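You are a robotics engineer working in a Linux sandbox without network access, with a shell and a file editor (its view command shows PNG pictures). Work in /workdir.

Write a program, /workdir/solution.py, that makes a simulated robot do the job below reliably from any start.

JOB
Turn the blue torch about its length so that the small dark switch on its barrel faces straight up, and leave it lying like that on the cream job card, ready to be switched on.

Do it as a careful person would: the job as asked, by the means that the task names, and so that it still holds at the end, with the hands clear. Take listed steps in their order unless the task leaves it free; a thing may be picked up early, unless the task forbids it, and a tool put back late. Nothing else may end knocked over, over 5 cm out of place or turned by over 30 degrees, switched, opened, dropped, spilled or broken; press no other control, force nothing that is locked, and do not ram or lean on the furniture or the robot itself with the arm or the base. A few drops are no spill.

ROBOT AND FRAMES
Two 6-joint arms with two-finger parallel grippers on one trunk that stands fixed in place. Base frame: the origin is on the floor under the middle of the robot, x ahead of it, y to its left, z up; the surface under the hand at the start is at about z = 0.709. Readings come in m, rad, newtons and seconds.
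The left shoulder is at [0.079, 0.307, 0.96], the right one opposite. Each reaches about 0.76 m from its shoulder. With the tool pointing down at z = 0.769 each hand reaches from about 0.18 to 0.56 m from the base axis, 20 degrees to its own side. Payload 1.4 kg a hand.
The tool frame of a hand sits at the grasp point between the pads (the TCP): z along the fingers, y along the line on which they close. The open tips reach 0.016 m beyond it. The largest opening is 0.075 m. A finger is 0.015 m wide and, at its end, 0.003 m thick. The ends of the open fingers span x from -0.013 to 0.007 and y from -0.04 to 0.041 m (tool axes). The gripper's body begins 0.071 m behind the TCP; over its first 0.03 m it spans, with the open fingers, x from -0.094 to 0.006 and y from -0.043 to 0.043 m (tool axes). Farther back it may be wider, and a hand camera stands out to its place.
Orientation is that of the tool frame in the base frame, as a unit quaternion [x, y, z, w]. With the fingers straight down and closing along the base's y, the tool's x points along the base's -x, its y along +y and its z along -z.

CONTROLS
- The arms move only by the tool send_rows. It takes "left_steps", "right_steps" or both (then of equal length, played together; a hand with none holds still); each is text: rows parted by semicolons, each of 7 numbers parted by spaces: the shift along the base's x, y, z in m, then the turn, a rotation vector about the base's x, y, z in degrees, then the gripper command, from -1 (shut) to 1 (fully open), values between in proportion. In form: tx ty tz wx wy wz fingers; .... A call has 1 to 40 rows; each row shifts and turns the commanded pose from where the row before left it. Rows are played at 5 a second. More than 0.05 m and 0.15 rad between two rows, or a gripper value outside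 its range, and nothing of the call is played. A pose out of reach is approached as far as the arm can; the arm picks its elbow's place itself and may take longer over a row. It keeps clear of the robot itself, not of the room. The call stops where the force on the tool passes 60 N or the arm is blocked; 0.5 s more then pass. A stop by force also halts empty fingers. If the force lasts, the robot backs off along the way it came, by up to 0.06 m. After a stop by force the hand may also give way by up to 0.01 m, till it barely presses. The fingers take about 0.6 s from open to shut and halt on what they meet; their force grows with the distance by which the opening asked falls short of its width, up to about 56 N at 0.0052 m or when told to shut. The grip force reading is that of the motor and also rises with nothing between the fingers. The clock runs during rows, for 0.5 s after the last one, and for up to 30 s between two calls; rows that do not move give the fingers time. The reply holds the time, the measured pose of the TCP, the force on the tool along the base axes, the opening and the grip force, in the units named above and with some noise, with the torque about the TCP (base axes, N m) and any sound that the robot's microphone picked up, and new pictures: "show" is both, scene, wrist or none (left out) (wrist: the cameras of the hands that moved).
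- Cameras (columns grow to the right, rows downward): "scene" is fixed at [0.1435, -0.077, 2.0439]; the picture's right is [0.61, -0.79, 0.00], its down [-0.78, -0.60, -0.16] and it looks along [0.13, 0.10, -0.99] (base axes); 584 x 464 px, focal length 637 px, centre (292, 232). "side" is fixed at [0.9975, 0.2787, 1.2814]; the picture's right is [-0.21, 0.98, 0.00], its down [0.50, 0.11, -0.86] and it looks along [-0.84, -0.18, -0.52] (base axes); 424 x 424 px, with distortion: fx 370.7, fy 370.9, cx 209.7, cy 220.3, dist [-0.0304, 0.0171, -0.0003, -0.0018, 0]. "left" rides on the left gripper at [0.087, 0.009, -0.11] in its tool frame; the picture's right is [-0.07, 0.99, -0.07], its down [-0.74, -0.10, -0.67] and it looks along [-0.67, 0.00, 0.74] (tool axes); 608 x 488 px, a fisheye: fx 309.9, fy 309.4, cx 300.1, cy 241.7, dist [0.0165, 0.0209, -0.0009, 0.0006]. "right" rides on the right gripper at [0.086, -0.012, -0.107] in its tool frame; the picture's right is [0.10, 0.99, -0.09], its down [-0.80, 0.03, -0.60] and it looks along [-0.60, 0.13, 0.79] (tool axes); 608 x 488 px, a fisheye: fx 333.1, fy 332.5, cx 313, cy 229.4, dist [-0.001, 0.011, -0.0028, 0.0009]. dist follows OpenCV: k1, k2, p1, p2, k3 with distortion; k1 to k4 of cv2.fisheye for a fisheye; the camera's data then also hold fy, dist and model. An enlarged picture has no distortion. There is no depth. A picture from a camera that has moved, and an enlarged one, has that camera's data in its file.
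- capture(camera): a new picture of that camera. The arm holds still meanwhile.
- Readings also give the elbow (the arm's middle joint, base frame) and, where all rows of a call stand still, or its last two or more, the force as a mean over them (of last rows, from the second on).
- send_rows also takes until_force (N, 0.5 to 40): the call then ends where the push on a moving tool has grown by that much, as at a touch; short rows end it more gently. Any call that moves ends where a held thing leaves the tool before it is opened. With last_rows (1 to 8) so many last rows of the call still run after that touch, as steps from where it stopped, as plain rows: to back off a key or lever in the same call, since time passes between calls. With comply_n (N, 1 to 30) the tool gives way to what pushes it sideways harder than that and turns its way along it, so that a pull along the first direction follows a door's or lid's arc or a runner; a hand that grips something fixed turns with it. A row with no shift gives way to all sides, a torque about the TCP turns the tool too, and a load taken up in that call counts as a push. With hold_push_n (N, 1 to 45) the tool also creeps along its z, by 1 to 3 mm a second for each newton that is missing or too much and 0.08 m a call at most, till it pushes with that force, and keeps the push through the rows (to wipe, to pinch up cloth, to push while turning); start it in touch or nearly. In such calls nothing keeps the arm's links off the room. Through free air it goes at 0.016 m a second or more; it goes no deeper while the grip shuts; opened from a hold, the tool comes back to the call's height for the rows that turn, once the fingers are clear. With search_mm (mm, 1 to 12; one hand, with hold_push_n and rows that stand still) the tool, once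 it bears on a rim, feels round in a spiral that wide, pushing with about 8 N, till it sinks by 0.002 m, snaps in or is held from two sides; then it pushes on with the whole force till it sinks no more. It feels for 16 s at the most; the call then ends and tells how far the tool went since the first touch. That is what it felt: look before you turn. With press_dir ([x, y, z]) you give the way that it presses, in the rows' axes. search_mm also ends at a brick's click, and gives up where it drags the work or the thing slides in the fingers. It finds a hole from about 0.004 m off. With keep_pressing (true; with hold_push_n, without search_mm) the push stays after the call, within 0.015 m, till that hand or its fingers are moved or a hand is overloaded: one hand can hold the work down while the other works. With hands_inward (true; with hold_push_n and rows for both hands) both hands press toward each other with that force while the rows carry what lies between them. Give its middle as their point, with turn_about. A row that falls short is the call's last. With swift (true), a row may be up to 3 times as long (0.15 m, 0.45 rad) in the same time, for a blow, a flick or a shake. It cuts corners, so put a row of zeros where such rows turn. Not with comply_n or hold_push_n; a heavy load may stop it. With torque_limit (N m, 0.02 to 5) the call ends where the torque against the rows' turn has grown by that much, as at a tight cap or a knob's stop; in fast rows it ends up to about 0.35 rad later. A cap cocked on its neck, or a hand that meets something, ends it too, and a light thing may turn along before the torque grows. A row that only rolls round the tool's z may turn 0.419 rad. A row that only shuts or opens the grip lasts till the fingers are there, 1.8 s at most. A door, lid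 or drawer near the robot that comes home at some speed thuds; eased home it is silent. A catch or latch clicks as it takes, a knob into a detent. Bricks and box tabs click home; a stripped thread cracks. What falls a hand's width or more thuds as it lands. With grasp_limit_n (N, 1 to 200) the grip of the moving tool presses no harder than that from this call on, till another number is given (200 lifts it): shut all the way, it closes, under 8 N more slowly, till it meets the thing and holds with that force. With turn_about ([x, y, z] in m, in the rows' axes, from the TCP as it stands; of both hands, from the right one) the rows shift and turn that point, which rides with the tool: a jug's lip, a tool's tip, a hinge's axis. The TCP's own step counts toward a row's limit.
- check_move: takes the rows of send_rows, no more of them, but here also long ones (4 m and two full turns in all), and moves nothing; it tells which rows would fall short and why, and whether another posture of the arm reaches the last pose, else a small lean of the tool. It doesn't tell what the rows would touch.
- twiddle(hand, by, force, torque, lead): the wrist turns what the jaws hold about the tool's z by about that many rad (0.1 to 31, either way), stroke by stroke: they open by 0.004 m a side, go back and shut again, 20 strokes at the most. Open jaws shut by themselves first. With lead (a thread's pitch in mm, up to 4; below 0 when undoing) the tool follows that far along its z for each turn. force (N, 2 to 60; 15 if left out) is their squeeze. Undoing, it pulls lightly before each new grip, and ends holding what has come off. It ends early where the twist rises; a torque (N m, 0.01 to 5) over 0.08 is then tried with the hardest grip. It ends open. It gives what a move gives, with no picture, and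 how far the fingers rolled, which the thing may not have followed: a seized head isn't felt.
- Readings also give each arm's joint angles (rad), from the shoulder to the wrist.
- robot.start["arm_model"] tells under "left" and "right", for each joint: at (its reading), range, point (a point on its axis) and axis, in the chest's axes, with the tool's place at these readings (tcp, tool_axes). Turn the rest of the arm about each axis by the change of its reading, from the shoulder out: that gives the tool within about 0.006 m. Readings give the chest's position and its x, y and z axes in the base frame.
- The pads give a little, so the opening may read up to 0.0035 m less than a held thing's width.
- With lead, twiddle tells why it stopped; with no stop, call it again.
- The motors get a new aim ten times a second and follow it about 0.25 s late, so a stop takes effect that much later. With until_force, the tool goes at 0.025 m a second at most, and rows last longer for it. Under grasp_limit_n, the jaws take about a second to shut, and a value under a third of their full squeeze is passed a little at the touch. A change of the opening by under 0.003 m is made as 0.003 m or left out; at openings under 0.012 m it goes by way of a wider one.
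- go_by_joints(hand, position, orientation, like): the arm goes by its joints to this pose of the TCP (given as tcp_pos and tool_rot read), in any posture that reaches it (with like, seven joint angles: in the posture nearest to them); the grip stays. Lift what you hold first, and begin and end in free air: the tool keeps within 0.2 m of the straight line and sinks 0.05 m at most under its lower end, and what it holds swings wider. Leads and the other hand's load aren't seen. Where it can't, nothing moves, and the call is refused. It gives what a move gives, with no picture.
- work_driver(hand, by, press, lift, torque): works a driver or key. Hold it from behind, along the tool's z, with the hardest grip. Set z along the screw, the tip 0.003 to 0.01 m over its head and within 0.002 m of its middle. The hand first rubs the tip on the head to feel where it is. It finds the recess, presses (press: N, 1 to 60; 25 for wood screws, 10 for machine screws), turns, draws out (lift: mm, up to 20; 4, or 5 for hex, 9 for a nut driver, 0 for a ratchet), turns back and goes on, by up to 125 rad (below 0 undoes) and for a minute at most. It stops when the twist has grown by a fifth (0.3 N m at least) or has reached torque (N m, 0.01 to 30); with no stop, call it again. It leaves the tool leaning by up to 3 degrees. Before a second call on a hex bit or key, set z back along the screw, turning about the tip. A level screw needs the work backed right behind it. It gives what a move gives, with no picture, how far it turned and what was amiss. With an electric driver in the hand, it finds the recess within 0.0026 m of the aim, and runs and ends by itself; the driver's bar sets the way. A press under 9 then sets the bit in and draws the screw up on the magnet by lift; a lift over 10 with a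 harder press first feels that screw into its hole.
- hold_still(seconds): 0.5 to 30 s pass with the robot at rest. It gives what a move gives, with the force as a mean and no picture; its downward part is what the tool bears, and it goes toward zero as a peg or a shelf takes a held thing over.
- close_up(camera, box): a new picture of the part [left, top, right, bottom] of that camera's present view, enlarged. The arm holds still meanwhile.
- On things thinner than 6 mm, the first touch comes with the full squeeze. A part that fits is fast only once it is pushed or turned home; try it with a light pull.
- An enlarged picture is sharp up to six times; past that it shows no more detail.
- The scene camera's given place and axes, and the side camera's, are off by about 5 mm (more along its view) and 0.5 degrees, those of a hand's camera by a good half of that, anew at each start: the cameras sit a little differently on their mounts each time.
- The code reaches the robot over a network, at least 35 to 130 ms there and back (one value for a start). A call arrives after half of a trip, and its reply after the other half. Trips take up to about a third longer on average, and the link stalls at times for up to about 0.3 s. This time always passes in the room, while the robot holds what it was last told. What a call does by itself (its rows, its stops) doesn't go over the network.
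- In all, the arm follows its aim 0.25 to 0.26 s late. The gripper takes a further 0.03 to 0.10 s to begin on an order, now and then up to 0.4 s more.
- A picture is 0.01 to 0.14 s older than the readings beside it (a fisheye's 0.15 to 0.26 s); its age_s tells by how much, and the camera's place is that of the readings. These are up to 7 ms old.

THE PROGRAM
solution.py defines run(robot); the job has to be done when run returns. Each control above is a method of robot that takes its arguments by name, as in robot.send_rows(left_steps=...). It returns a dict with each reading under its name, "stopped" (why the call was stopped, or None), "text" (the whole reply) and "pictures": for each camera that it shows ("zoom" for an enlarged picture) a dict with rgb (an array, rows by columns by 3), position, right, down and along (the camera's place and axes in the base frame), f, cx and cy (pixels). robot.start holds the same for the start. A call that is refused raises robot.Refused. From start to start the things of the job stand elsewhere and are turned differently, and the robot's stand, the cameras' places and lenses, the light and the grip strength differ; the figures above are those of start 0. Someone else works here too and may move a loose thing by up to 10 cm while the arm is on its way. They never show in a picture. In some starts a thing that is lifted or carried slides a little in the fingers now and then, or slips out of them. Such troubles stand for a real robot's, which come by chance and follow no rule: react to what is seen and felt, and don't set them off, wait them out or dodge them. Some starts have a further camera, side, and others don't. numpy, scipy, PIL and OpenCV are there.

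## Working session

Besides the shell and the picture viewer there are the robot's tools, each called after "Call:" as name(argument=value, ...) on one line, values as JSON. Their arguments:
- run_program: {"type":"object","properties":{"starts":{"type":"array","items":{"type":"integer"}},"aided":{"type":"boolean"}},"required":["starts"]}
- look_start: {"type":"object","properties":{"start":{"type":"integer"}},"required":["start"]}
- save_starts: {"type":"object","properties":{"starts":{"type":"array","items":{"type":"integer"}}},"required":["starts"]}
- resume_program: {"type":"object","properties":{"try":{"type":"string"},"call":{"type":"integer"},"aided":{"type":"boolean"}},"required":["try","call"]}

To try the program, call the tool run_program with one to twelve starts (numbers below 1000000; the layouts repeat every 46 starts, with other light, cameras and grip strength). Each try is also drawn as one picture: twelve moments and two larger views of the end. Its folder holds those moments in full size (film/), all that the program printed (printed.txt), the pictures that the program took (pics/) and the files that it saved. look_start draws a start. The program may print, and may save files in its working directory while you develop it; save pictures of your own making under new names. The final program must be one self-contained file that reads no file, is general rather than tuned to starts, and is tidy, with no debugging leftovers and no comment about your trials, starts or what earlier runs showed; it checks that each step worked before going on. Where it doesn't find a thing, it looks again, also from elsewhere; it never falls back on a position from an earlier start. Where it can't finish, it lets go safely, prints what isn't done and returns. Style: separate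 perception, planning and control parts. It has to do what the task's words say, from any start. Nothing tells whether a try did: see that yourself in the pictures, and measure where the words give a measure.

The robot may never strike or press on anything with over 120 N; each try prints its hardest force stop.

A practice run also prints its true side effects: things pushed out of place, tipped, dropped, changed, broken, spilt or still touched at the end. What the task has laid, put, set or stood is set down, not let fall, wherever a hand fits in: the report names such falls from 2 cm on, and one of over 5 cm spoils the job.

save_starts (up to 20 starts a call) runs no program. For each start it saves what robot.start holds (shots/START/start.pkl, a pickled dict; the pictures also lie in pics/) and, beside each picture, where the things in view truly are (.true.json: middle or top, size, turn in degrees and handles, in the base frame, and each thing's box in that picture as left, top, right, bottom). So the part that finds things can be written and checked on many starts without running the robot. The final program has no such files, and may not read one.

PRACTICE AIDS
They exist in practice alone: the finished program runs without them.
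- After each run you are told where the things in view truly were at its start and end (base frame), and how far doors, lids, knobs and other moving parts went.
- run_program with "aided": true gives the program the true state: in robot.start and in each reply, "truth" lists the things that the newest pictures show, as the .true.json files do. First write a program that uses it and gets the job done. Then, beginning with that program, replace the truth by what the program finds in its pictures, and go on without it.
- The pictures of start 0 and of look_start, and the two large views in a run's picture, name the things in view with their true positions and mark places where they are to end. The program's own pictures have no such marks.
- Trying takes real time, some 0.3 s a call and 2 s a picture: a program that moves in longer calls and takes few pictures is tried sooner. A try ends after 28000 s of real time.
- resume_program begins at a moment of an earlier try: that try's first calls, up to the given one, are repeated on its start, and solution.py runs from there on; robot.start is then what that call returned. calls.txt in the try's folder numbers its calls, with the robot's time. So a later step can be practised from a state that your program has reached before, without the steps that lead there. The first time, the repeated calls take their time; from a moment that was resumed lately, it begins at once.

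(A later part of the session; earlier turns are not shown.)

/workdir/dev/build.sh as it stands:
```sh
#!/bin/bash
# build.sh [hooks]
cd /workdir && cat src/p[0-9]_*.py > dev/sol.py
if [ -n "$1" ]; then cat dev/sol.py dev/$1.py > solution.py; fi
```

Call:
run_program(starts=[84,4638,46025,103,2327,50,9205,58,460026,87,92042,85])

```text
start 84: the program ran to its end; ended at 621 s after 445 calls; force stops 0; side effects: none; picture: runs/041_start84/film.png
truly, at the start (base frame, m): torch middle [0.341, 0.144, 0.704], turned -170.0 degrees; job card middle [0.435, 0.024, 0.683], turned -116.0 degrees; dark green tray middle [0.349, 0.218, 0.697], turned -173.0 degrees; red parts bin middle [0.461, 0.428, 0.707], turned -152.0 degrees; shaft blank middle [0.539, -0.178, 0.841], turned -174.0 degrees; shaft blank middle [0.549, -0.164, 0.847], turned -176.0 degrees; shaft blank middle [0.337, 0.167, 0.69], turned -83.0 degrees; shaft blank middle [0.557, -0.196, 0.841], turned -3.0 degrees; shaft blank middle [0.569, -0.2, 0.855], turned 5.0 degrees; shaft blank middle [0.566, -0.203, 0.848], turned 0.0 degrees; shaft blank middle [0.574, -0.188, 0.852], turned 7.0 degrees; shaft blank middle [0.589, -0.156, 0.854], turned -171.0 degrees; steel shaft stand middle [0.358, 0.51, 0.701], turned -162.0 degrees; shaft blank middle [0.6, -0.114, 0.841], turned 93.0 degrees; shaft blank middle [0.587, -0.197, 0.847], turned 3.0 degrees; shaft blank middle [0.577, -0.226, 0.848], turned -2.0 degrees
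truly, at the end (base frame, m): torch middle [0.428, 0.023, 0.703], turned -152.0 degrees; job card middle [0.453, 0.022, 0.683], turned -107.0 degrees; steel shaft stand middle [0.358, 0.51, 0.701], turned -162.0 degrees; driving dog middle [0.418, -0.321, 0.688], turned -151.0 degrees; dark green tray middle [0.349, 0.218, 0.697], turned -173.0 degrees; red parts bin middle [0.461, 0.428, 0.707], turned -152.0 degrees; dog thumb screw middle [0.448, -0.304, 0.688], turned to 0.0 degrees (shut 0.0, open 810.0); shaft blank middle [0.465, -0.434, 0.686], turned -169.0 degrees; shaft blank middle [0.539, -0.178, 0.841], turned -174.0 degrees; feed handwheel middle [0.225, -0.686, 0.773], turned to 0.0 degrees (shut -720.0, open 720.0); infeed lever middle [0.362, -0.725, 0.873], turned to 0.0 degrees (shut 0.0, open 50.0); shaft blank middle [0.557, -0.196, 0.841], turned -3.0 degrees; shaft blank middle [0.577, -0.226, 0.848], turned -2.0 degrees; shaft blank middle [0.337, 0.167, 0.69], turned -83.0 degrees; shaft blank middle [0.566, -0.203, 0.848], turned 0.0 degrees; shaft blank middle [0.569, -0.2, 0.855], turned 5.0 degrees
truly, parts that move: dog thumb screw turns from 0 (shut) to 810 (open) degrees: 0 at the start, 0 to 0 on the way, 0 at the end; feed handwheel turns from -720 (shut) to 720 (open) degrees: 0 at the start, 0 to 0 on the way, 0 at the end; infeed lever turns from 0 (shut) to 50 (open) degrees: 0 at the start, 0 to 0 on the way, 0 at the end; yellow gauge case lid turns from 0 (shut) to 110 (open) degrees: -0 at the start, -0 to -0 on the way, -0 at the end; dog screw stem slides from 0 (shut) to 3 (open) mm: -0 at the start, -0 to -0 on the way, -0 at the end
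The torch lies on the card with its switch straight up.

start 4638: the program ran to its end; ended at 365 s after 237 calls; force stops 0; side effects: none; picture: runs/041_start4638/film.png
truly, at the start (base frame, m): torch middle [0.341, 0.143, 0.704], turned -171.0 degrees; job card middle [0.435, 0.024, 0.683], turned -116.0 degrees; dark green tray middle [0.349, 0.218, 0.697], turned -173.0 degrees; shaft blank middle [0.337, 0.167, 0.69], turned -83.0 degrees; red parts bin middle [0.461, 0.428, 0.707], turned -152.0 degrees; shaft blank middle [0.549, -0.164, 0.847], turned -176.0 degrees; shaft blank middle [0.539, -0.178, 0.841], turned -174.0 degrees; steel shaft stand middle [0.358, 0.51, 0.701], turned -162.0 degrees; shaft blank middle [0.557, -0.196, 0.841], turned -3.0 degrees; shaft blank middle [0.589, -0.156, 0.854], turned -171.0 degrees; shaft blank middle [0.574, -0.188, 0.852], turned 7.0 degrees; shaft blank middle [0.6, -0.114, 0.841], turned 93.0 degrees; yellow gauge case lid middle [0.644, 0.084, 0.709], turned to -0.0 degrees (shut 0.0, open 110.0); yellow gauge case middle [0.643, 0.085, 0.694], turned -153.0 degrees; shaft blank middle [0.633, -0.127, 0.847], turned 94.0 degrees; shaft blank middle [0.635, -0.12, 0.841], turned 95.0 degrees
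truly, at the end (base frame, m): torch middle [0.416, 0.032, 0.703], turned -158.0 degrees; job card middle [0.441, 0.022, 0.683], turned -114.0 degrees; steel shaft stand middle [0.358, 0.51, 0.701], turned -162.0 degrees; driving dog middle [0.418, -0.321, 0.688], turned -151.0 degrees; dark green tray middle [0.349, 0.218, 0.697], turned -173.0 degrees; red parts bin middle [0.461, 0.428, 0.707], turned -152.0 degrees; dog thumb screw middle [0.448, -0.304, 0.688], turned to 0.0 degrees (shut 0.0, open 810.0); shaft blank middle [0.465, -0.434, 0.686], turned -169.0 degrees; shaft blank middle [0.539, -0.178, 0.841], turned -174.0 degrees; feed handwheel middle [0.225, -0.686, 0.773], turned to 0.0 degrees (shut -720.0, open 720.0); shaft blank middle [0.337, 0.167, 0.69], turned -83.0 degrees; infeed lever middle [0.362, -0.725, 0.873], turned to 0.0 degrees (shut 0.0, open 50.0); shaft blank middle [0.557, -0.196, 0.841], turned -3.0 degrees; feed rate knob middle [0.292, -0.747, 0.87], turned to 0.0 degrees (shut 0.0, open 180.0); shaft blank middle [0.549, -0.164, 0.847], turned -176.0 degrees; shaft blank middle [0.574, -0.188, 0.852], turned 7.0 degrees
truly, parts that move: yellow gauge case lid turns from 0 (shut) to 110 (open) degrees: -0 at the start, -0 to -0 on the way, -0 at the end; dog thumb screw turns from 0 (shut) to 810 (open) degrees: 0 at the start, 0 to 0 on the way, 0 at the end; feed handwheel turns from -720 (shut) to 720 (open) degrees: 0 at the start, 0 to 0 on the way, 0 at the end; infeed lever turns from 0 (shut) to 50 (open) degrees: 0 at the start, 0 to 0 on the way, 0 at the end; dog screw stem slides from 0 (shut) to 3 (open) mm: -0 at the start, -0 to -0 on the way, -0 at the end; feed rate knob turns from 0 (shut) to 180 (open)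 degrees: 0 at the start, 0 to 0 on the way, 0 at the end; second dwell knob turns from 0 (shut) to 180 (open) degrees: 0 at the start, 0 to 0 on the way, 0 at the end; comparator plunger slides from 0 (shut) to 11 (open) mm: -0 at the start, -0 to -0 on the way, -0 at the end
The torch lies on the card with its switch straight up.

start 46025: the program ran to its end; ended at 432 s after 281 calls; force stops 0; side effects: none; picture: runs/041_start46025/film.png
truly, at the start (base frame, m): torch middle [0.354, -0.014, 0.77], turned 171.0 degrees; job card middle [0.225, -0.228, 0.717], turned 46.0 degrees; driving dog middle [0.356, -0.408, 0.723], turned -167.0 degrees; dog thumb screw middle [0.392, -0.4, 0.723], turned to 0.0 degrees (shut 0.0, open 810.0); steel shaft stand middle [0.564, 0.422, 0.735], turned -155.0 degrees; red parts bin middle [0.59, 0.279, 0.743], turned 175.0 degrees; shaft blank middle [0.376, -0.547, 0.721], turned 178.0 degrees; comparator plunger middle [0.692, 0.513, 0.789], slid to -0.0 (shut 0.0, open 0.012); comparator lever middle [0.742, 0.458, 0.828], turned to -0.0 degrees (shut 0.0, open 50.0); dark green tray middle [0.388, 0.082, 0.732], turned 171.0 degrees; felt wiping pad middle [0.548, 0.692, 0.728]; shaft blank middle [0.362, 0.035, 0.725], turned -99.0 degrees; rubber stamp middle [0.654, 0.685, 0.754], turned -176.0 degrees; blue crate middle [0.687, -0.327, 0.823], turned -168.0 degrees
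truly, at the end (base frame, m): torch middle [0.248, -0.244, 0.741], turned -119.0 degrees; job card middle [0.217, -0.221, 0.717], turned 41.0 degrees; driving dog middle [0.356, -0.408, 0.723], turned -167.0 degrees; dog thumb screw middle [0.392, -0.4, 0.723], turned to 0.0 degrees (shut 0.0, open 810.0); shaft blank middle [0.376, -0.547, 0.721], turned 178.0 degrees; shaft blank middle [0.627, -0.354, 0.883], turned -1.0 degrees; shaft blank middle [0.635, -0.345, 0.889], turned -4.0 degrees; shaft blank middle [0.635, -0.37, 0.883], turned 0.0 degrees; steel shaft stand middle [0.564, 0.422, 0.735], turned -155.0 degrees; dark green tray middle [0.388, 0.083, 0.732], turned 171.0 degrees; red parts bin middle [0.59, 0.279, 0.743], turned 175.0 degrees; infeed lever middle [0.204, -0.82, 0.916], turned to 0.0 degrees (shut 0.0, open 50.0); feed handwheel middle [0.074, -0.749, 0.812], turned to 0.0 degrees (shut -720.0, open 720.0)
truly, parts that move: dog thumb screw turns from 0 (shut) to 810 (open) degrees: 0 at the start, 0 to 0 on the way, 0 at the end; comparator plunger slides from 0 (shut) to 12 (open) mm: -0 at the start, -0 to -0 on the way, -0 at the end; comparator lever turns from 0 (shut) to 50 (open) degrees: -0 at the start, -0 to -0 on the way, -0 at the end; infeed lever turns from 0 (shut) to 50 (open) degrees: 0 at the start, 0 to 0 on the way, 0 at the end; feed handwheel turns from -720 (shut) to 720 (open) degrees: 0 at the start, 0 to 0 on the way, 0 at the end; dog screw stem slides from 0 (shut) to 3 (open) mm: -0 at the start, -0 to -0 on the way, -0 at the end; yellow gauge case lid turns from 0 (shut) to 110 (open) degrees: -0 at the start, -0 to -0 on the way, -0 at the end
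The torch lies on the card with its switch straight up.

start 103: the program ran to its end; ended at 284 s after 184 calls; force stops 0; side effects: none; picture: runs/041_start103/film.png
truly, at the start (base frame, m): torch middle [0.373, 0.098, 0.704], turned -177.0 degrees; job card middle [0.42, -0.062, 0.678], turned -103.0 degrees; dark green tray middle [0.377, 0.177, 0.693], turned -177.0 degrees; shaft blank middle [0.361, 0.127, 0.686], turned -87.0 degrees; red parts bin middle [0.451, 0.37, 0.702], turned -176.0 degrees; shaft blank middle [0.571, -0.198, 0.836], turned -178.0 degrees; shaft blank middle [0.582, -0.184, 0.842], turned 180.0 degrees; shaft blank middle [0.588, -0.217, 0.836], turned -7.0 degrees; shaft blank middle [0.599, -0.221, 0.849], turned 1.0 degrees; shaft blank middle [0.596, -0.224, 0.842], turned -4.0 degrees; shaft blank middle [0.605, -0.21, 0.847], turned 3.0 degrees; shaft blank middle [0.592, -0.246, 0.836], turned -7.0 degrees; shaft blank middle [0.622, -0.179, 0.848], turned -174.0 degrees; shaft blank middle [0.606, -0.248, 0.843], turned -5.0 degrees; shaft blank middle [0.617, -0.22, 0.842], turned -1.0 degrees; shaft blank middle [0.602, -0.263, 0.836], turned -9.0 degrees
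truly, at the end (base frame, m): torch middle [0.445, -0.068, 0.701], turned -58.0 degrees; job card middle [0.424, -0.059, 0.678], turned -103.0 degrees; red parts bin middle [0.451, 0.37, 0.702], turned -176.0 degrees; feed handwheel middle [0.214, -0.676, 0.768], turned to 0.0 degrees (shut -720.0, open 720.0); infeed lever middle [0.347, -0.724, 0.868], turned to 0.0 degrees (shut 0.0, open 50.0); steel shaft stand middle [0.454, 0.495, 0.697], turned -176.0 degrees; feed rate knob middle [0.277, -0.741, 0.865], turned to 0.0 degrees (shut 0.0, open 180.0); shaft blank middle [0.469, -0.442, 0.682], turned -173.0 degrees; dark green tray middle [0.377, 0.176, 0.693], turned -177.0 degrees; shaft blank middle [0.592, -0.246, 0.836], turned -7.0 degrees; shaft blank middle [0.571, -0.198, 0.836], turned -178.0 degrees; shaft blank middle [0.602, -0.263, 0.836], turned -9.0 degrees; shaft blank middle [0.588, -0.217, 0.836], turned -7.0 degrees; shaft blank middle [0.596, -0.224, 0.842], turned -4.0 degrees; shaft blank middle [0.606, -0.248, 0.843], turned -5.0 degrees; second dwell knob middle [0.405, -0.731, 0.865], turned to 0.0 degrees (shut 0.0, open 180.0)
truly, parts that move: feed handwheel turns from -720 (shut) to 720 (open) degrees: 0 at the start, 0 to 0 on the way, 0 at the end; infeed lever turns from 0 (shut) to 50 (open) degrees: 0 at the start, 0 to 0 on the way, 0 at the end; second dwell knob turns from 0 (shut) to 180 (open) degrees: 0 at the start, 0 to 0 on the way, 0 at the end; yellow gauge case lid turns from 0 (shut) to 110 (open) degrees: -0 at the start, -0 to -0 on the way, -0 at the end; feed rate knob turns from 0 (shut) to 180 (open) degrees: 0 at the start, 0 to 0 on the way, 0 at the end
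The torch lies on the card with its switch straight up.

start 2327: the program ran to its end; ended at 187 s after 120 calls; force stops 0; side effects: none; picture: runs/041_start2327/film.png
truly, at the start (base frame, m): torch middle [0.369, 0.051, 0.728], turned 178.0 degrees; job card middle [0.403, -0.079, 0.703], turned -95.0 degrees; shaft blank middle [0.555, -0.281, 0.865], turned 170.0 degrees; shaft blank middle [0.569, -0.269, 0.872], turned 168.0 degrees; shaft blank middle [0.568, -0.303, 0.865], turned -19.0 degrees; shaft blank middle [0.574, -0.312, 0.872], turned -16.0 degrees; shaft blank middle [0.578, -0.31, 0.879], turned -11.0 degrees; shaft blank middle [0.587, -0.301, 0.876], turned -9.0 degrees; shaft blank middle [0.61, -0.273, 0.878], turned 173.0 degrees; shaft blank middle [0.596, -0.313, 0.871], turned -13.0 degrees; shaft blank middle [0.579, -0.339, 0.872], turned -18.0 degrees; shaft blank middle [0.595, -0.328, 0.865], turned -23.0 degrees; shaft blank middle [0.611, -0.306, 0.869], turned -19.0 degrees; shaft blank middle [0.612, -0.327, 0.871], turned -14.0 degrees; shaft blank middle [0.633, -0.235, 0.865], turned 77.0 degrees; shaft blank middle [0.619, -0.322, 0.865], turned -26.0 degrees
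truly, at the end (base frame, m): torch middle [0.38, -0.073, 0.725], turned 129.0 degrees; job card middle [0.404, -0.079, 0.703], turned -96.0 degrees; driving dog middle [0.389, -0.413, 0.709], turned 145.0 degrees; dog thumb screw middle [0.418, -0.434, 0.709], turned to 0.0 degrees (shut 0.0, open 810.0); shaft blank middle [0.555, -0.281, 0.865], turned 170.0 degrees; shaft blank middle [0.568, -0.303, 0.865], turned -19.0 degrees; shaft blank middle [0.574, -0.312, 0.872], turned -16.0 degrees; shaft blank middle [0.579, -0.339, 0.872], turned -18.0 degrees; shaft blank middle [0.578, -0.31, 0.879], turned -11.0 degrees; shaft blank middle [0.569, -0.269, 0.872], turned 168.0 degrees; shaft blank middle [0.587, -0.301, 0.876], turned -9.0 degrees; steel shaft stand middle [0.467, 0.487, 0.723], turned 129.0 degrees; shaft blank middle [0.595, -0.328, 0.865], turned -23.0 degrees; shaft blank middle [0.596, -0.313, 0.871], turned -13.0 degrees; shaft blank middle [0.412, -0.56, 0.707], turned -178.0 degrees; shaft blank middle [0.612, -0.327, 0.871], turned -14.0 degrees
truly, parts that move: dog thumb screw turns from 0 (shut) to 810 (open) degrees: 0 at the start, 0 to 0 on the way, 0 at the end; yellow gauge case lid turns from 0 (shut) to 110 (open) degrees: -0 at the start, -0 to -0 on the way, -0 at the end
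The torch lies on the card with its switch straight up.

start 50: the program ran to its end; ended at 1542 s after 1176 calls; force stops 0; side effects: held was pushed out of place; picture: runs/041_start50/film.png
truly, at the start (base frame, m): torch middle [0.34, 0.093, 0.735], turned -171.0 degrees; job card middle [0.342, -0.19, 0.709], turned 171.0 degrees; shaft blank middle [0.555, -0.186, 0.881], turned -177.0 degrees; shaft blank middle [0.563, -0.219, 0.874], turned -4.0 degrees; shaft blank middle [0.571, -0.227, 0.881], turned -1.0 degrees; shaft blank middle [0.575, -0.224, 0.888], turned 4.0 degrees; shaft blank middle [0.325, 0.12, 0.716], turned -81.0 degrees; shaft blank middle [0.581, -0.212, 0.885], turned 5.0 degrees; shaft blank middle [0.593, -0.222, 0.881], turned 2.0 degrees; dark green tray middle [0.336, 0.174, 0.722], turned -171.0 degrees; shaft blank middle [0.596, -0.179, 0.887], turned -172.0 degrees; shaft blank middle [0.606, -0.211, 0.878], turned -4.0 degrees; shaft blank middle [0.612, -0.231, 0.88], turned 1.0 degrees; shaft blank middle [0.62, -0.247, 0.881], turned -7.0 degrees; shaft blank middle [0.618, -0.225, 0.874], turned -11.0 degrees; driving dog middle [0.454, -0.327, 0.714], turned -171.0 degrees
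truly, at the end (base frame, m): torch middle [0.343, -0.211, 0.733], turned -143.0 degrees; job card middle [0.345, -0.187, 0.709], turned 173.0 degrees; shaft blank middle [0.353, 0.239, 0.717], turned -113.0 degrees; red parts bin middle [0.455, 0.415, 0.734], turned -166.0 degrees; steel shaft stand middle [0.424, 0.515, 0.728], turned 170.0 degrees; driving dog middle [0.454, -0.327, 0.714], turned -171.0 degrees; shaft blank middle [0.462, -0.466, 0.713], turned -170.0 degrees; dark green tray middle [0.336, 0.173, 0.722], turned -171.0 degrees; shaft blank middle [0.563, -0.219, 0.874], turned -4.0 degrees; shaft blank middle [0.571, -0.227, 0.881], turned -1.0 degrees; shaft blank middle [0.575, -0.224, 0.888], turned 4.0 degrees; shaft blank middle [0.555, -0.186, 0.881], turned -177.0 degrees; dog thumb screw middle [0.49, -0.322, 0.714], turned to 0.0 degrees (shut 0.0, open 810.0); shaft blank middle [0.581, -0.212, 0.885], turned 5.0 degrees; shaft blank middle [0.593, -0.222, 0.881], turned 2.0 degrees; shaft blank middle [0.612, -0.231, 0.88], turned 1.0 degrees
truly, parts that move: feed handwheel turns from -720 (shut) to 720 (open) degrees: 0 at the start, 0 to 0 on the way, 0 at the end; dog thumb screw turns from 0 (shut) to 810 (open) degrees: 0 at the start, 0 to 0 on the way, 0 at the end; dog screw stem slides from 0 (shut) to 3 (open) mm: 0 at the start, 0 to 0 on the way, 0 at the end; yellow gauge case lid turns from 0 (shut) to 110 (open) degrees: -0 at the start, -0 to -0 on the way, -0 at the end
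Setback: the right arm stopped: stopped in row 5 (right hand): the held thing left the tool; the commanded pose is now the measured one.
Setback: the right arm stopped: stopped in row 5 (right hand): the held thing left the tool; the commanded pose is now the measured one.
Setback: the right arm stopped: stopped in row 4 (right hand): the held thing left the tool; the commanded pose is now the measured one.
Setback: the right arm stopped: stopped in row 5 (right hand): the held thing left the tool; the commanded pose is now the measured one.
Setback: the right arm stopped: stopped in row 5 (right hand): the held thing left the tool; the commanded pose is now the measured one.
The torch lies on the card with its switch straight up.

start 9205: the program ran to its end; ended at 281 s after 184 calls; force stops 0; side effects: none; picture: runs/041_start9205/film.png
truly, at the start (base frame, m): torch middle [0.369, 0.148, 0.833], turned -180.0 degrees; job card middle [0.48, 0.018, 0.781], turned -91.0 degrees; shaft blank middle [0.368, 0.203, 0.789], turned -90.0 degrees; dark green tray middle [0.389, 0.259, 0.796], turned -180.0 degrees; shaft blank middle [0.577, -0.216, 0.964], turned -177.0 degrees; shaft blank middle [0.589, -0.2, 0.971], turned -179.0 degrees; shaft blank middle [0.596, -0.237, 0.964], turned -6.0 degrees; shaft blank middle [0.605, -0.246, 0.971], turned -3.0 degrees; shaft blank middle [0.61, -0.242, 0.979], turned 2.0 degrees; shaft blank middle [0.617, -0.23, 0.976], turned 3.0 degrees; shaft blank middle [0.635, -0.193, 0.978], turned -174.0 degrees; shaft blank middle [0.602, -0.27, 0.964], turned -6.0 degrees; shaft blank middle [0.651, -0.145, 0.964], turned 90.0 degrees; shaft blank middle [0.63, -0.241, 0.971], turned 0.0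 degrees; shaft blank middle [0.618, -0.273, 0.971], turned -5.0 degrees; shaft blank middle [0.644, -0.229, 0.968], turned -6.0 degrees
truly, at the end (base frame, m): torch middle [0.454, 0.018, 0.804], turned 132.0 degrees; job card middle [0.484, 0.017, 0.781], turned -91.0 degrees; dark green tray middle [0.389, 0.259, 0.796], turned -180.0 degrees; shaft blank middle [0.368, 0.203, 0.789], turned -90.0 degrees; driving dog middle [0.456, -0.393, 0.787], turned -159.0 degrees; red parts bin middle [0.473, 0.454, 0.808], turned 178.0 degrees; dog thumb screw middle [0.494, -0.379, 0.787], turned to 0.0 degrees (shut 0.0, open 810.0); shaft blank middle [0.475, -0.505, 0.785], turned -172.0 degrees; shaft blank middle [0.577, -0.216, 0.964], turned -177.0 degrees; shaft blank middle [0.602, -0.27, 0.964], turned -6.0 degrees; shaft blank middle [0.596, -0.237, 0.964], turned -6.0 degrees; shaft blank middle [0.605, -0.246, 0.971], turned -3.0 degrees; shaft blank middle [0.589, -0.2, 0.971], turned -179.0 degrees; shaft blank middle [0.618, -0.273, 0.971], turned -5.0 degrees; shaft blank middle [0.61, -0.242, 0.979], turned 2.0 degrees; shaft blank middle [0.617, -0.23, 0.976], turned 3.0 degrees
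truly, parts that move: dog thumb screw turns from 0 (shut) to 810 (open) degrees: 0 at the start, 0 to 0 on the way, 0 at the end; yellow gauge case lid turns from 0 (shut) to 110 (open) degrees: -0 at the start, -0 to -0 on the way, -0 at the end; dog screw stem slides from -1 (shut) to 3 (open) mm: -0 at the start, -0 to -0 on the way, -0 at the end
The torch lies on the card with its switch straight up.

start 58: the program ran to its end; ended at 704 s after 517 calls; force stops 0; side effects: none; picture: runs/041_start58/film.png
truly, at the start (base frame, m): torch middle [0.342, 0.04, 0.723], turned 177.0 degrees; job card middle [0.453, -0.027, 0.702], turned 99.0 degrees; shaft blank middle [0.347, 0.133, 0.71], turned -93.0 degrees; dark green tray middle [0.369, 0.182, 0.716], turned 177.0 degrees; shaft blank middle [0.537, -0.24, 0.865], turned 165.0 degrees; shaft blank middle [0.551, -0.23, 0.871], turned 163.0 degrees; shaft blank middle [0.547, -0.263, 0.865], turned -24.0 degrees; shaft blank middle [0.553, -0.273, 0.871], turned -21.0 degrees; shaft blank middle [0.557, -0.271, 0.878], turned -16.0 degrees; shaft blank middle [0.567, -0.263, 0.875], turned -15.0 degrees; shaft blank middle [0.543, -0.293, 0.865], turned -24.0 degrees; shaft blank middle [0.592, -0.237, 0.877], turned 168.0 degrees; shaft blank middle [0.555, -0.3, 0.872], turned -22.0 degrees; shaft blank middle [0.575, -0.276, 0.871], turned -18.0 degrees; shaft blank middle [0.547, -0.313, 0.865], turned -26.0 degrees; shaft blank middle [0.59, -0.27, 0.868], turned -24.0 degrees
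truly, at the end (base frame, m): torch middle [0.47, -0.035, 0.724], turned -41.0 degrees; job card middle [0.445, -0.035, 0.702], turned 95.0 degrees; driving dog middle [0.344, -0.423, 0.707], turned 169.0 degrees; dog thumb screw middle [0.38, -0.429, 0.707], turned to 0.0 degrees (shut 0.0, open 810.0); shaft blank middle [0.547, -0.313, 0.865], turned -26.0 degrees; shaft blank middle [0.543, -0.293, 0.865], turned -24.0 degrees; shaft blank middle [0.555, -0.3, 0.872], turned -22.0 degrees; shaft blank middle [0.553, -0.273, 0.871], turned -21.0 degrees; shaft blank middle [0.547, -0.263, 0.865], turned -24.0 degrees; shaft blank middle [0.537, -0.24, 0.865], turned 165.0 degrees; shaft blank middle [0.557, -0.271, 0.878], turned -16.0 degrees; shaft blank middle [0.387, -0.523, 0.706], turned -179.0 degrees; shaft blank middle [0.567, -0.263, 0.875], turned -15.0 degrees; shaft blank middle [0.551, -0.23, 0.871], turned 163.0 degrees; shaft blank middle [0.575, -0.276, 0.871], turned -18.0 degrees; steel shaft stand middle [0.464, 0.457, 0.722], turned -130.0 degrees
truly, parts that move: dog thumb screw turns from 0 (shut) to 810 (open) degrees: 0 at the start, 0 to 0 on the way, 0 at the end; yellow gauge case lid turns from 0 (shut) to 110 (open) degrees: -0 at the start, -0 to -0 on the way, -0 at the end
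The torch lies on the card with its switch straight up.

start 460026: the program ran to its end; ended at 301 s after 207 calls; force stops 0; side effects: none; picture: runs/041_start460026/film.png
truly, at the start (base frame, m): torch middle [0.411, 0.085, 0.789], turned 179.0 degrees; job card middle [0.492, -0.067, 0.767], turned 122.0 degrees; shaft blank middle [0.413, 0.111, 0.775], turned 86.0 degrees; dark green tray middle [0.434, 0.156, 0.783], turned 179.0 degrees; shaft blank middle [0.603, -0.291, 0.943], turned 177.0 degrees; shaft blank middle [0.616, -0.277, 0.95], turned 175.0 degrees; driving dog middle [0.464, -0.391, 0.773], turned -153.0 degrees; dog thumb screw middle [0.499, -0.373, 0.773], turned to 0.0 degrees (shut 0.0, open 810.0); shaft blank middle [0.62, -0.313, 0.943], turned -12.0 degrees; shaft blank middle [0.632, -0.319, 0.958], turned -4.0 degrees; shaft blank middle [0.64, -0.308, 0.955], turned -2.0 degrees; shaft blank middle [0.661, -0.275, 0.957], turned -179.0 degrees; shaft blank middle [0.652, -0.32, 0.95], turned -6.0 degrees; shaft blank middle [0.681, -0.23, 0.943], turned 85.0 degrees; red parts bin middle [0.587, 0.384, 0.796], turned -146.0 degrees; shaft blank middle [0.714, -0.25, 0.949], turned 86.0 degrees
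truly, at the end (base frame, m): torch middle [0.47, -0.083, 0.789], turned 165.0 degrees; job card middle [0.495, -0.068, 0.767], turned 121.0 degrees; driving dog middle [0.464, -0.391, 0.773], turned -153.0 degrees; dog thumb screw middle [0.499, -0.373, 0.773], turned to 0.0 degrees (shut 0.0, open 810.0); steel shaft stand middle [0.517, 0.507, 0.787], turned 169.0 degrees; shaft blank middle [0.603, -0.291, 0.943], turned 177.0 degrees; shaft blank middle [0.48, -0.56, 0.771], turned -177.0 degrees; dark green tray middle [0.434, 0.156, 0.783], turned 179.0 degrees; shaft blank middle [0.62, -0.313, 0.943], turned -12.0 degrees; shaft blank middle [0.616, -0.277, 0.95], turned 175.0 degrees; shaft blank middle [0.632, -0.319, 0.958], turned -4.0 degrees; shaft blank middle [0.413, 0.111, 0.775], turned 86.0 degrees; shaft blank middle [0.64, -0.308, 0.955], turned -2.0 degrees; red parts bin middle [0.587, 0.384, 0.796], turned -146.0 degrees; shaft blank middle [0.652, -0.32, 0.95], turned -6.0 degrees; shaft blank middle [0.661, -0.275, 0.957], turned -179.0 degrees
truly, parts that move: dog thumb screw turns from 0 (shut) to 810 (open) degrees: 0 at the start, 0 to 0 on the way, 0 at the end; dog screw stem slides from -1 (shut) to 3 (open) mm: -0 at the start, -0 to -0 on the way, -0 at the end; yellow gauge case lid turns from 0 (shut) to 110 (open) degrees: -0 at the start, -0 to -0 on the way, -0 at the end
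The torch lies on the card with its switch straight up.

start 87: the program ran to its end; ended at 490 s after 336 calls; force stops 0; side effects: none; picture: runs/041_start87/film.png
truly, at the start (base frame, m): torch middle [0.564, 0.089, 0.747], turned 175.0 degrees; job card middle [0.603, -0.069, 0.723], turned 168.0 degrees; shaft blank middle [0.668, -0.292, 0.89], turned 169.0 degrees; shaft blank middle [0.682, -0.281, 0.896], turned 167.0 degrees; driving dog middle [0.523, -0.391, 0.729], turned 148.0 degrees; shaft blank middle [0.681, -0.315, 0.89], turned -20.0 degrees; shaft blank middle [0.691, -0.323, 0.904], turned -12.0 degrees; shaft blank middle [0.7, -0.313, 0.901], turned -10.0 degrees; shaft blank middle [0.692, -0.352, 0.897], turned -18.0 degrees; shaft blank middle [0.725, -0.285, 0.903], turned 173.0 degrees; shaft blank middle [0.684, -0.366, 0.89], turned -22.0 degrees; shaft blank middle [0.71, -0.326, 0.896], turned -14.0 degrees; shaft blank middle [0.566, 0.111, 0.731], turned -96.0 degrees; shaft blank middle [0.708, -0.342, 0.89], turned -24.0 degrees; shaft blank middle [0.749, -0.246, 0.89], turned 77.0 degrees; shaft blank middle [0.777, -0.27, 0.896], turned 78.0 degrees
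truly, at the end (base frame, m): torch middle [0.6, -0.088, 0.747], turned -148.0 degrees; job card middle [0.605, -0.064, 0.723], turned 167.0 degrees; driving dog middle [0.523, -0.391, 0.729], turned 148.0 degrees; feed handwheel middle [0.221, -0.733, 0.819], turned to 0.0 degrees (shut -720.0, open 720.0); dog thumb screw middle [0.554, -0.411, 0.729], turned to 0.0 degrees (shut 0.0, open 810.0); shaft blank middle [0.528, -0.536, 0.727], turned 177.0 degrees; feed rate knob middle [0.274, -0.812, 0.92], turned to 0.0 degrees (shut 0.0, open 180.0); infeed lever middle [0.35, -0.807, 0.923], turned to 0.0 degrees (shut 0.0, open 50.0); spark-out knob middle [0.116, -0.799, 0.924], turned to 0.0 degrees (shut 0.0, open 180.0)
truly, parts that move: feed handwheel turns from -720 (shut) to 720 (open) degrees: 0 at the start, 0 to 0 on the way, 0 at the end; dog screw stem slides from 0 (shut) to 3 (open) mm: -0 at the start, -0 to -0 on the way, -0 at the end; dog thumb screw turns from 0 (shut) to 810 (open) degrees: 0 at the start, 0 to 0 on the way, 0 at the end; yellow gauge case lid turns from 0 (shut) to 110 (open) degrees: -0 at the start, -0 to -0 on the way, -0 at the end; spark-out knob turns from 0 (shut) to 180 (open) degrees: 0 at the start, 0 to 0 on the way, 0 at the end; feed rate knob turns from 0 (shut) to 180 (open) degrees: 0 at the start, 0 to 0 on the way, 0 at the end; infeed lever turns from 0 (shut) to 50 (open) degrees: 0 at the start, 0 to 0 on the way, 0 at the end
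Setback: the torch is not under the fingers.
Setback: the right arm did not get where it was sent.
Setback: the right arm did not get where it was sent.
The torch lies on the card with its switch straight up.

start 92042: the program ran to its end; ended at 306 s after 200 calls; force stops 0; side effects: none; picture: runs/041_start92042/film.png
truly, at the start (base frame, m): torch middle [0.463, 0.121, 0.824], turned 175.0 degrees; job card middle [0.306, -0.089, 0.799], turned 3.0 degrees; driving dog middle [0.474, -0.39, 0.806], turned 172.0 degrees; dog thumb screw middle [0.514, -0.396, 0.806], turned to 0.0 degrees (shut 0.0, open 810.0); dark green tray middle [0.541, 0.267, 0.814], turned 175.0 degrees; shaft blank middle [0.515, 0.212, 0.808], turned -95.0 degrees; red parts bin middle [0.635, 0.434, 0.83], turned -179.0 degrees; steel shaft stand middle [0.627, 0.572, 0.822], turned 135.0 degrees
truly, at the end (base frame, m): torch middle [0.32, -0.113, 0.826], turned -134.0 degrees; job card middle [0.306, -0.087, 0.8], turned 2.0 degrees; driving dog middle [0.474, -0.39, 0.806], turned 172.0 degrees; dog thumb screw middle [0.514, -0.396, 0.806], turned to 0.0 degrees (shut 0.0, open 810.0); shaft blank middle [0.527, -0.507, 0.804], turned -178.0 degrees; shaft blank middle [0.515, 0.212, 0.808], turned -95.0 degrees; dark green tray middle [0.541, 0.267, 0.814], turned 175.0 degrees; feed handwheel middle [0.206, -0.755, 0.905], turned to 0.0 degrees (shut -720.0, open 720.0); red parts bin middle [0.635, 0.434, 0.83], turned -179.0 degrees
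truly, parts that move: dog thumb screw turns from 0 (shut) to 810 (open) degrees: 0 at the start, 0 to 0 on the way, 0 at the end; dog screw stem slides from -1 (shut) to 3 (open) mm: 0 at the start, 0 to 0 on the way, 0 at the end; yellow gauge case lid turns from 0 (shut) to 110 (open) degrees: -0 at the start, -0 to -0 on the way, -0 at the end; feed handwheel turns from -720 (shut) to 720 (open) degrees: 0 at the start, 0 to 0 on the way, 0 at the end
Setback: the right arm stopped: stopped in row 5 (right hand): the held thing left the tool; the commanded pose is now the measured one.
The torch lies on the card with its switch straight up.

start 85: the program ran to its end; ended at 349 s after 245 calls; force stops 0; side effects: none; picture: runs/041_start85/film.png
truly, at the start (base frame, m): torch middle [0.394, 0.605, 0.812], turned -134.0 degrees; job card middle [0.552, 0.548, 0.783], turned -77.0 degrees; shaft blank middle [0.37, 0.628, 0.792], turned -44.0 degrees; dark green tray middle [0.345, 0.681, 0.799], turned -134.0 degrees
truly, at the end (base frame, m): torch middle [0.544, 0.553, 0.809], turned -118.0 degrees; job card middle [0.571, 0.557, 0.783], turned -74.0 degrees; shaft blank middle [0.371, 0.627, 0.792], turned -43.0 degrees; dark green tray middle [0.345, 0.681, 0.799], turned -133.0 degrees
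truly, parts that move: dog thumb screw turns from 0 (shut) to 810 (open) degrees: 0 at the start, 0 to 0 on the way, 0 at the end; yellow gauge case lid turns from 0 (shut) to 110 (open) degrees: -0 at the start, -0 to -0 on the way, -0 at the end
Setback: the fingers did not get down round the torch.
Setback: the fingers did not get down round the torch.
The torch lies on the card with its switch straight up.
```

View /workdir/runs/041_start50/film.png

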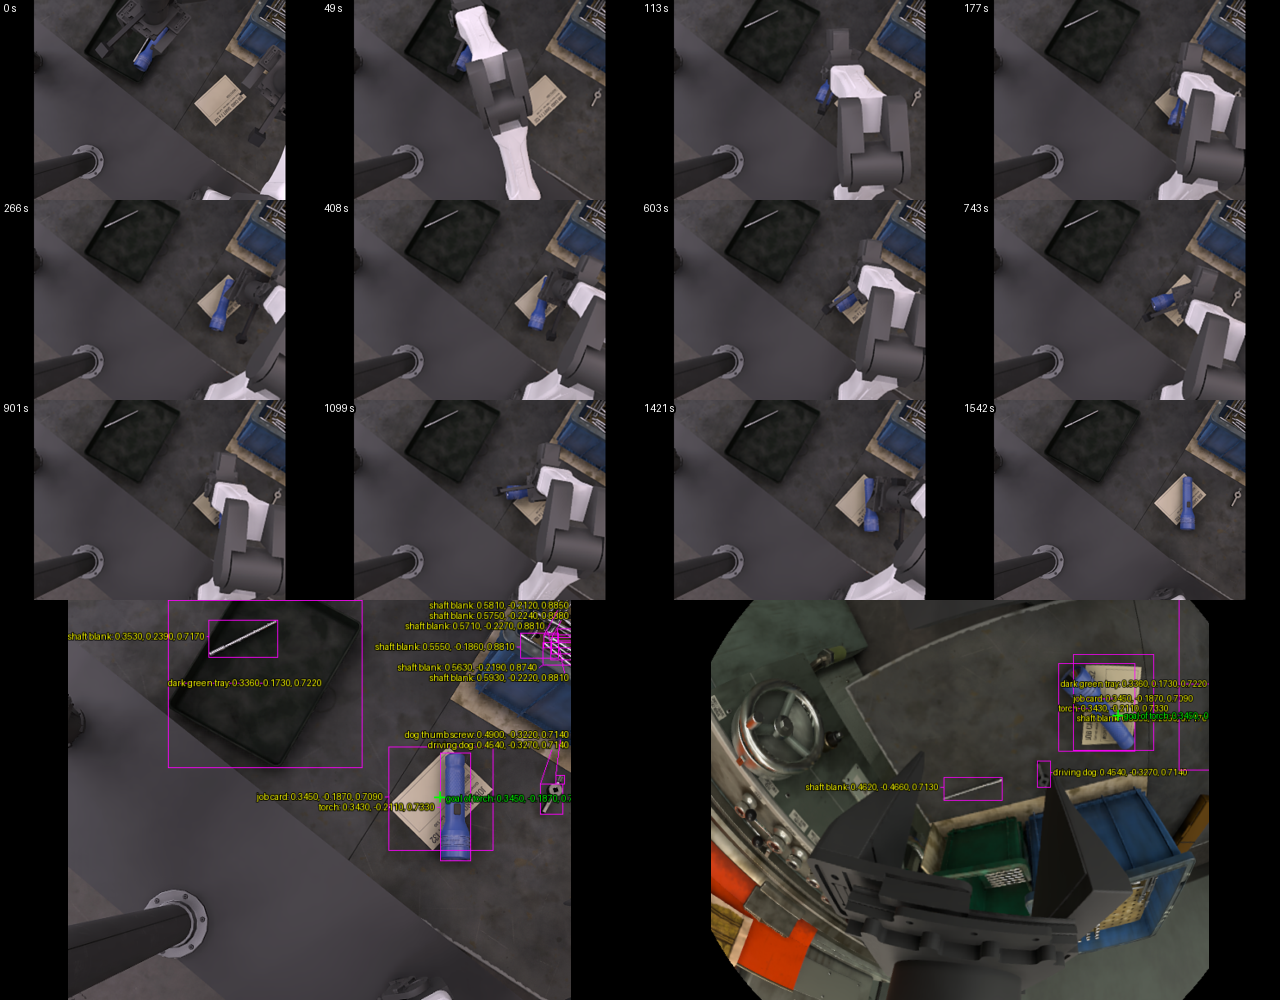

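```bash
cd /workdir; cp solution.py dev/solution_041.py; cp -r src dev/src_v10; for s in 50 87; do ls runs/041_start$s/pics/*.png | xargs -n1 basename | sort -n | head -$((s==50?26:70)) | sed 's/.png//' | tr '\n' ' '; echo; done; python - <<'E'
import cv2,numpy as np,glob
F=sorted(glob.glob('/workdir/runs/041_start50/pics/*.png'),key=lambda f:int(f.split('/')[-1].split('_')[0]))[12:24]
ims=[]
for f in F:
    im=cv2.resize(cv2.imread(f),(400,320));im=(255*(im/255)**.75).astype(np.uint8);cv2.putText(im,f.split('/')[-1],(5,20),0,.6,(0,255,255),2);ims.append(im)
cv2.imwrite('/workdir/dev/d.png',np.vstack([np.hstack(ims[i:i+4]) for i in range(0,12,4)]))
E
```

```text
000_left 000_right 000_scene 000_side 004_scene 005_side 008_right 011_right 013_right 016_right 018_right 021_right 025_right 029_right 049_scene 053_right 056_right 073_right 074_scene 090_right 112_right 115_right 119_right 134_right 144_right 157_right 
000_left 000_right 000_scene 000_side 004_scene 005_side 008_right 010_right 013_right 015_right 018_right 021_right 026_left 029_left 032_left 033_scene 036_left 039_left 041_left 044_left 047_scene 051_left 054_left 077_left 091_left 094_left 113_left 117_left 122_left 143_left 144_scene 151_left 173_left 175_left 181_left 184_left 190_left 194_scene 198_right 204_right 233_right 255_right 276_right 278_right 280_right 282_right 284_right 286_right 288_right 290_right 292_right 298_right 300_scene 305_scene 308_right 313_right 346_right 352_right 366_right 368_right 373_right 377_scene 
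```

View /workdir/dev/d.png

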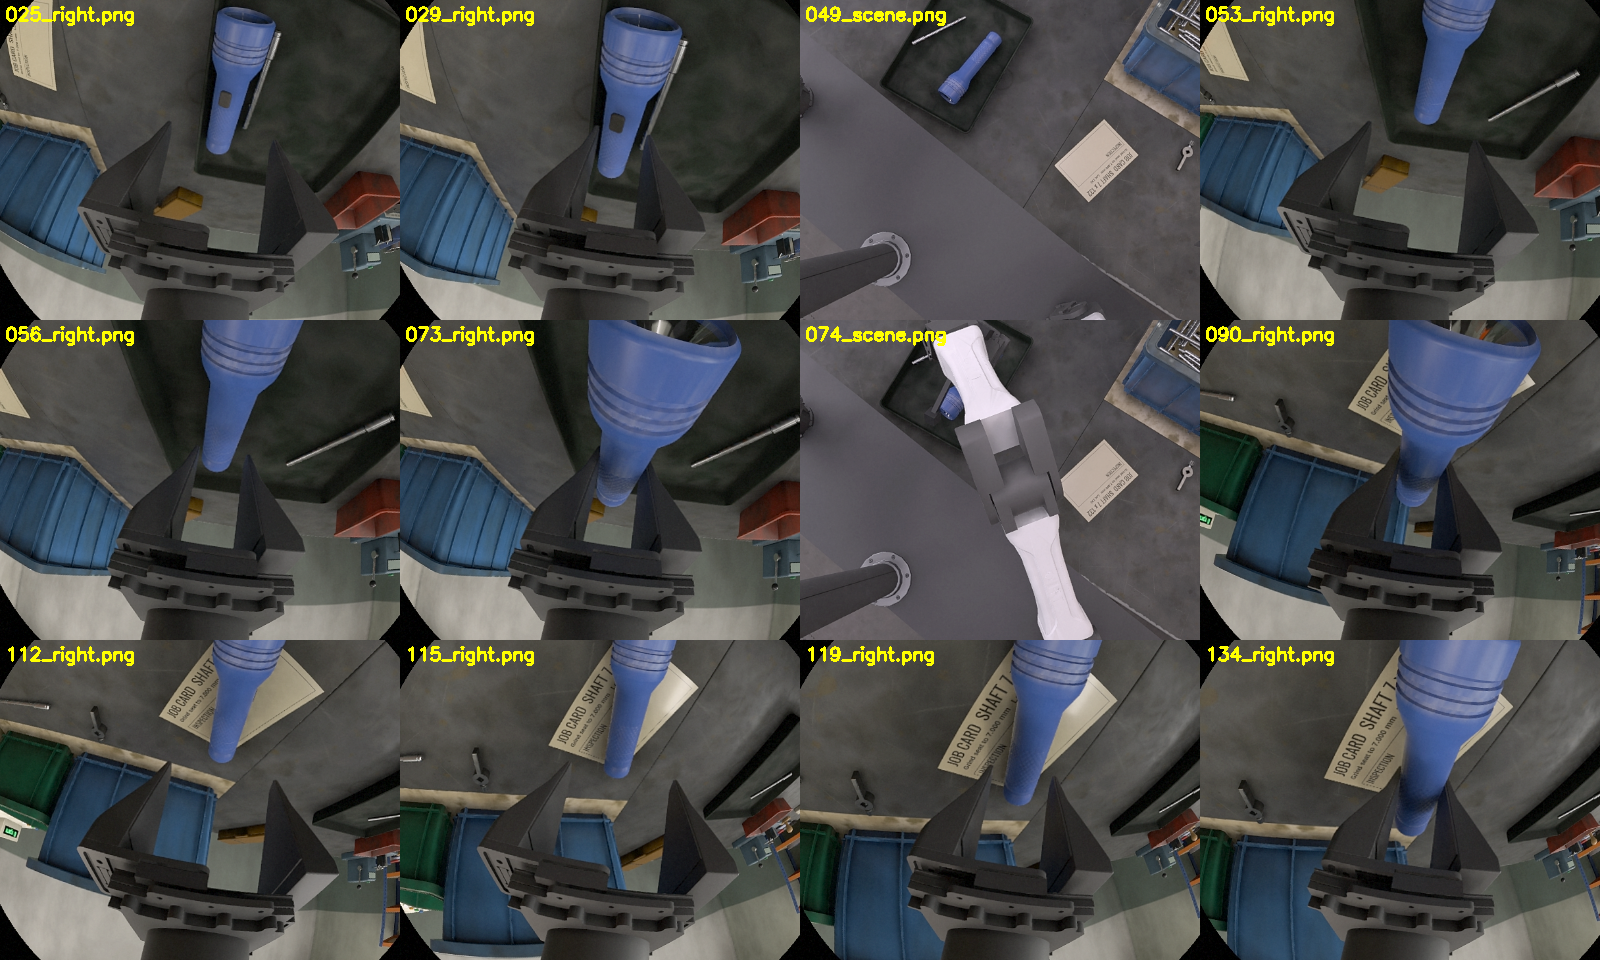

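```bash
cd /workdir && md5sum solution.py dev/solution_041.py && cat dev/t_end.py && ls runs | tail -15 && wc -l solution.py
```

```text
b007512a510c5d8eeaa25ae81eb4bb80  solution.py
b007512a510c5d8eeaa25ae81eb4bb80  dev/solution_041.py
import sys,glob,json,cv2
from sol import *
END={36:([0.349,-0.161,0.709],175),37:([0.385,-0.171,0.782],-166),38:([0.417,0.033,0.703],-158),39:([0.527,0.543,0.809],-119),40:([0.301,-0.17,0.715],-167),41:([0.6,-0.085,0.747],-148),42:([0.318,-0.108,0.826],-135),43:([0.306,-0.116,0.72],171),44:([0.35,-0.099,0.718],-153),45:([0.364,-0.066,0.697],-35)}
ims=[]
for s,(c,yaw) in END.items():
    F=sorted(glob.glob(f'/workdir/runs/038_start{s}/pics/*.png'),key=lambda f:int(f.split('/')[-1].split('_')[0]))
    f=F[-1];J=json.load(open(f[:-3]+'json'));im=cv2.imread(f);cam=f.split('_')[-1][:-4]
    V=View(cam,dict(J,rgb=im[...,::-1].copy()));c=np.array(c)
    t=find_torch(V,c[2]-.023,USUAL_LENGTH)
    L=USUAL_LENGTH*norm(V.pose[:3,3]-c)/norm(V.pose[:3,3]-t.centre);t=find_torch(V,c[2]-.023,L)
    print(s,f.split('/')[-1],'roll %.1f'%(switch_roll(switch_evidence(V,t))/DEG),'L %.3f'%L)
    p=V.project(t.centre);k=400/(0.25/V.pixel_size(c));M=np.array([[k,0,200-k*p[0]],[0,k,200-k*p[1]]])
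    o=cv2.warpAffine(im,M,(400,400),flags=cv2.INTER_CUBIC)
    for q in V.project(t.axis_points([.34,.37,.57,.6,.63])+Z*.096*L): cv2.circle(o,tuple((M@[*q,1]).round().astype(int)),1,(0,0,255),-1)
    cv2.putText(o,f'{s} {cam}',(5,20),0,.7,(0,255,255),2);ims.append(o)
while len(ims)%4: ims.append(ims[0]*0)
cv2.imwrite('d.png',np.vstack([np.hstack(ims[i:i+4]) for i in range(0,len(ims),4)]))
038_start45
039_start38
040_start38
041_start103
041_start2327
041_start460026
041_start46025
041_start4638
041_start50
041_start58
041_start84
041_start85
041_start87
041_start92042
041_start9205
1641 solution.py
```

```bash
cd /workdir/dev && ./build.sh >/dev/null; md5sum ../solution.py; python - <<'E'
import re
s=open('t_end.py').read()
new="END={84:([0.428,0.023,0.703],0),4638:([0.416,0.032,0.703],0),46025:([0.248,-0.244,0.741],0),103:([0.445,-0.068,0.701],0),2327:([0.38,-0.073,0.725],0),50:([0.343,-0.211,0.733],0),9205:([0.454,0.018,0.804],0),58:([0.47,-0.035,0.724],0),460026:([0.47,-0.083,0.789],0),87:([0.6,-0.088,0.747],0),92042:([0.32,-0.113,0.826],0),85:([0.544,0.553,0.809],0)}"
s=re.sub(r'END=\{.*\}',new,s,1).replace('038_start','041_start')
open('t_end41.py','w').write(s)
E
python t_end41.py
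```

```text
b007512a510c5d8eeaa25ae81eb4bb80  ../solution.py
84 492_scene.png roll 6.7 L 0.144
4638 272_scene.png roll 3.6 L 0.142
46025 317_scene.png roll -2.6 L 0.170
103 218_scene.png roll -0.9 L 0.160
2327 145_scene.png roll -3.4 L 0.155
50 1237_scene.png roll 0.0 L 0.168
9205 215_scene.png roll -3.5 L 0.165
58 568_scene.png roll -3.6 L 0.159
460026 241_scene.png roll -1.7 L 0.161
87 377_scene.png roll 1.7 L 0.166
92042 232_scene.png roll -1.0 L 0.188
85 281_scene.png roll 6.1 L 0.179<stdin>:4: DeprecationWarning: 'count' is passed as positional argument
```

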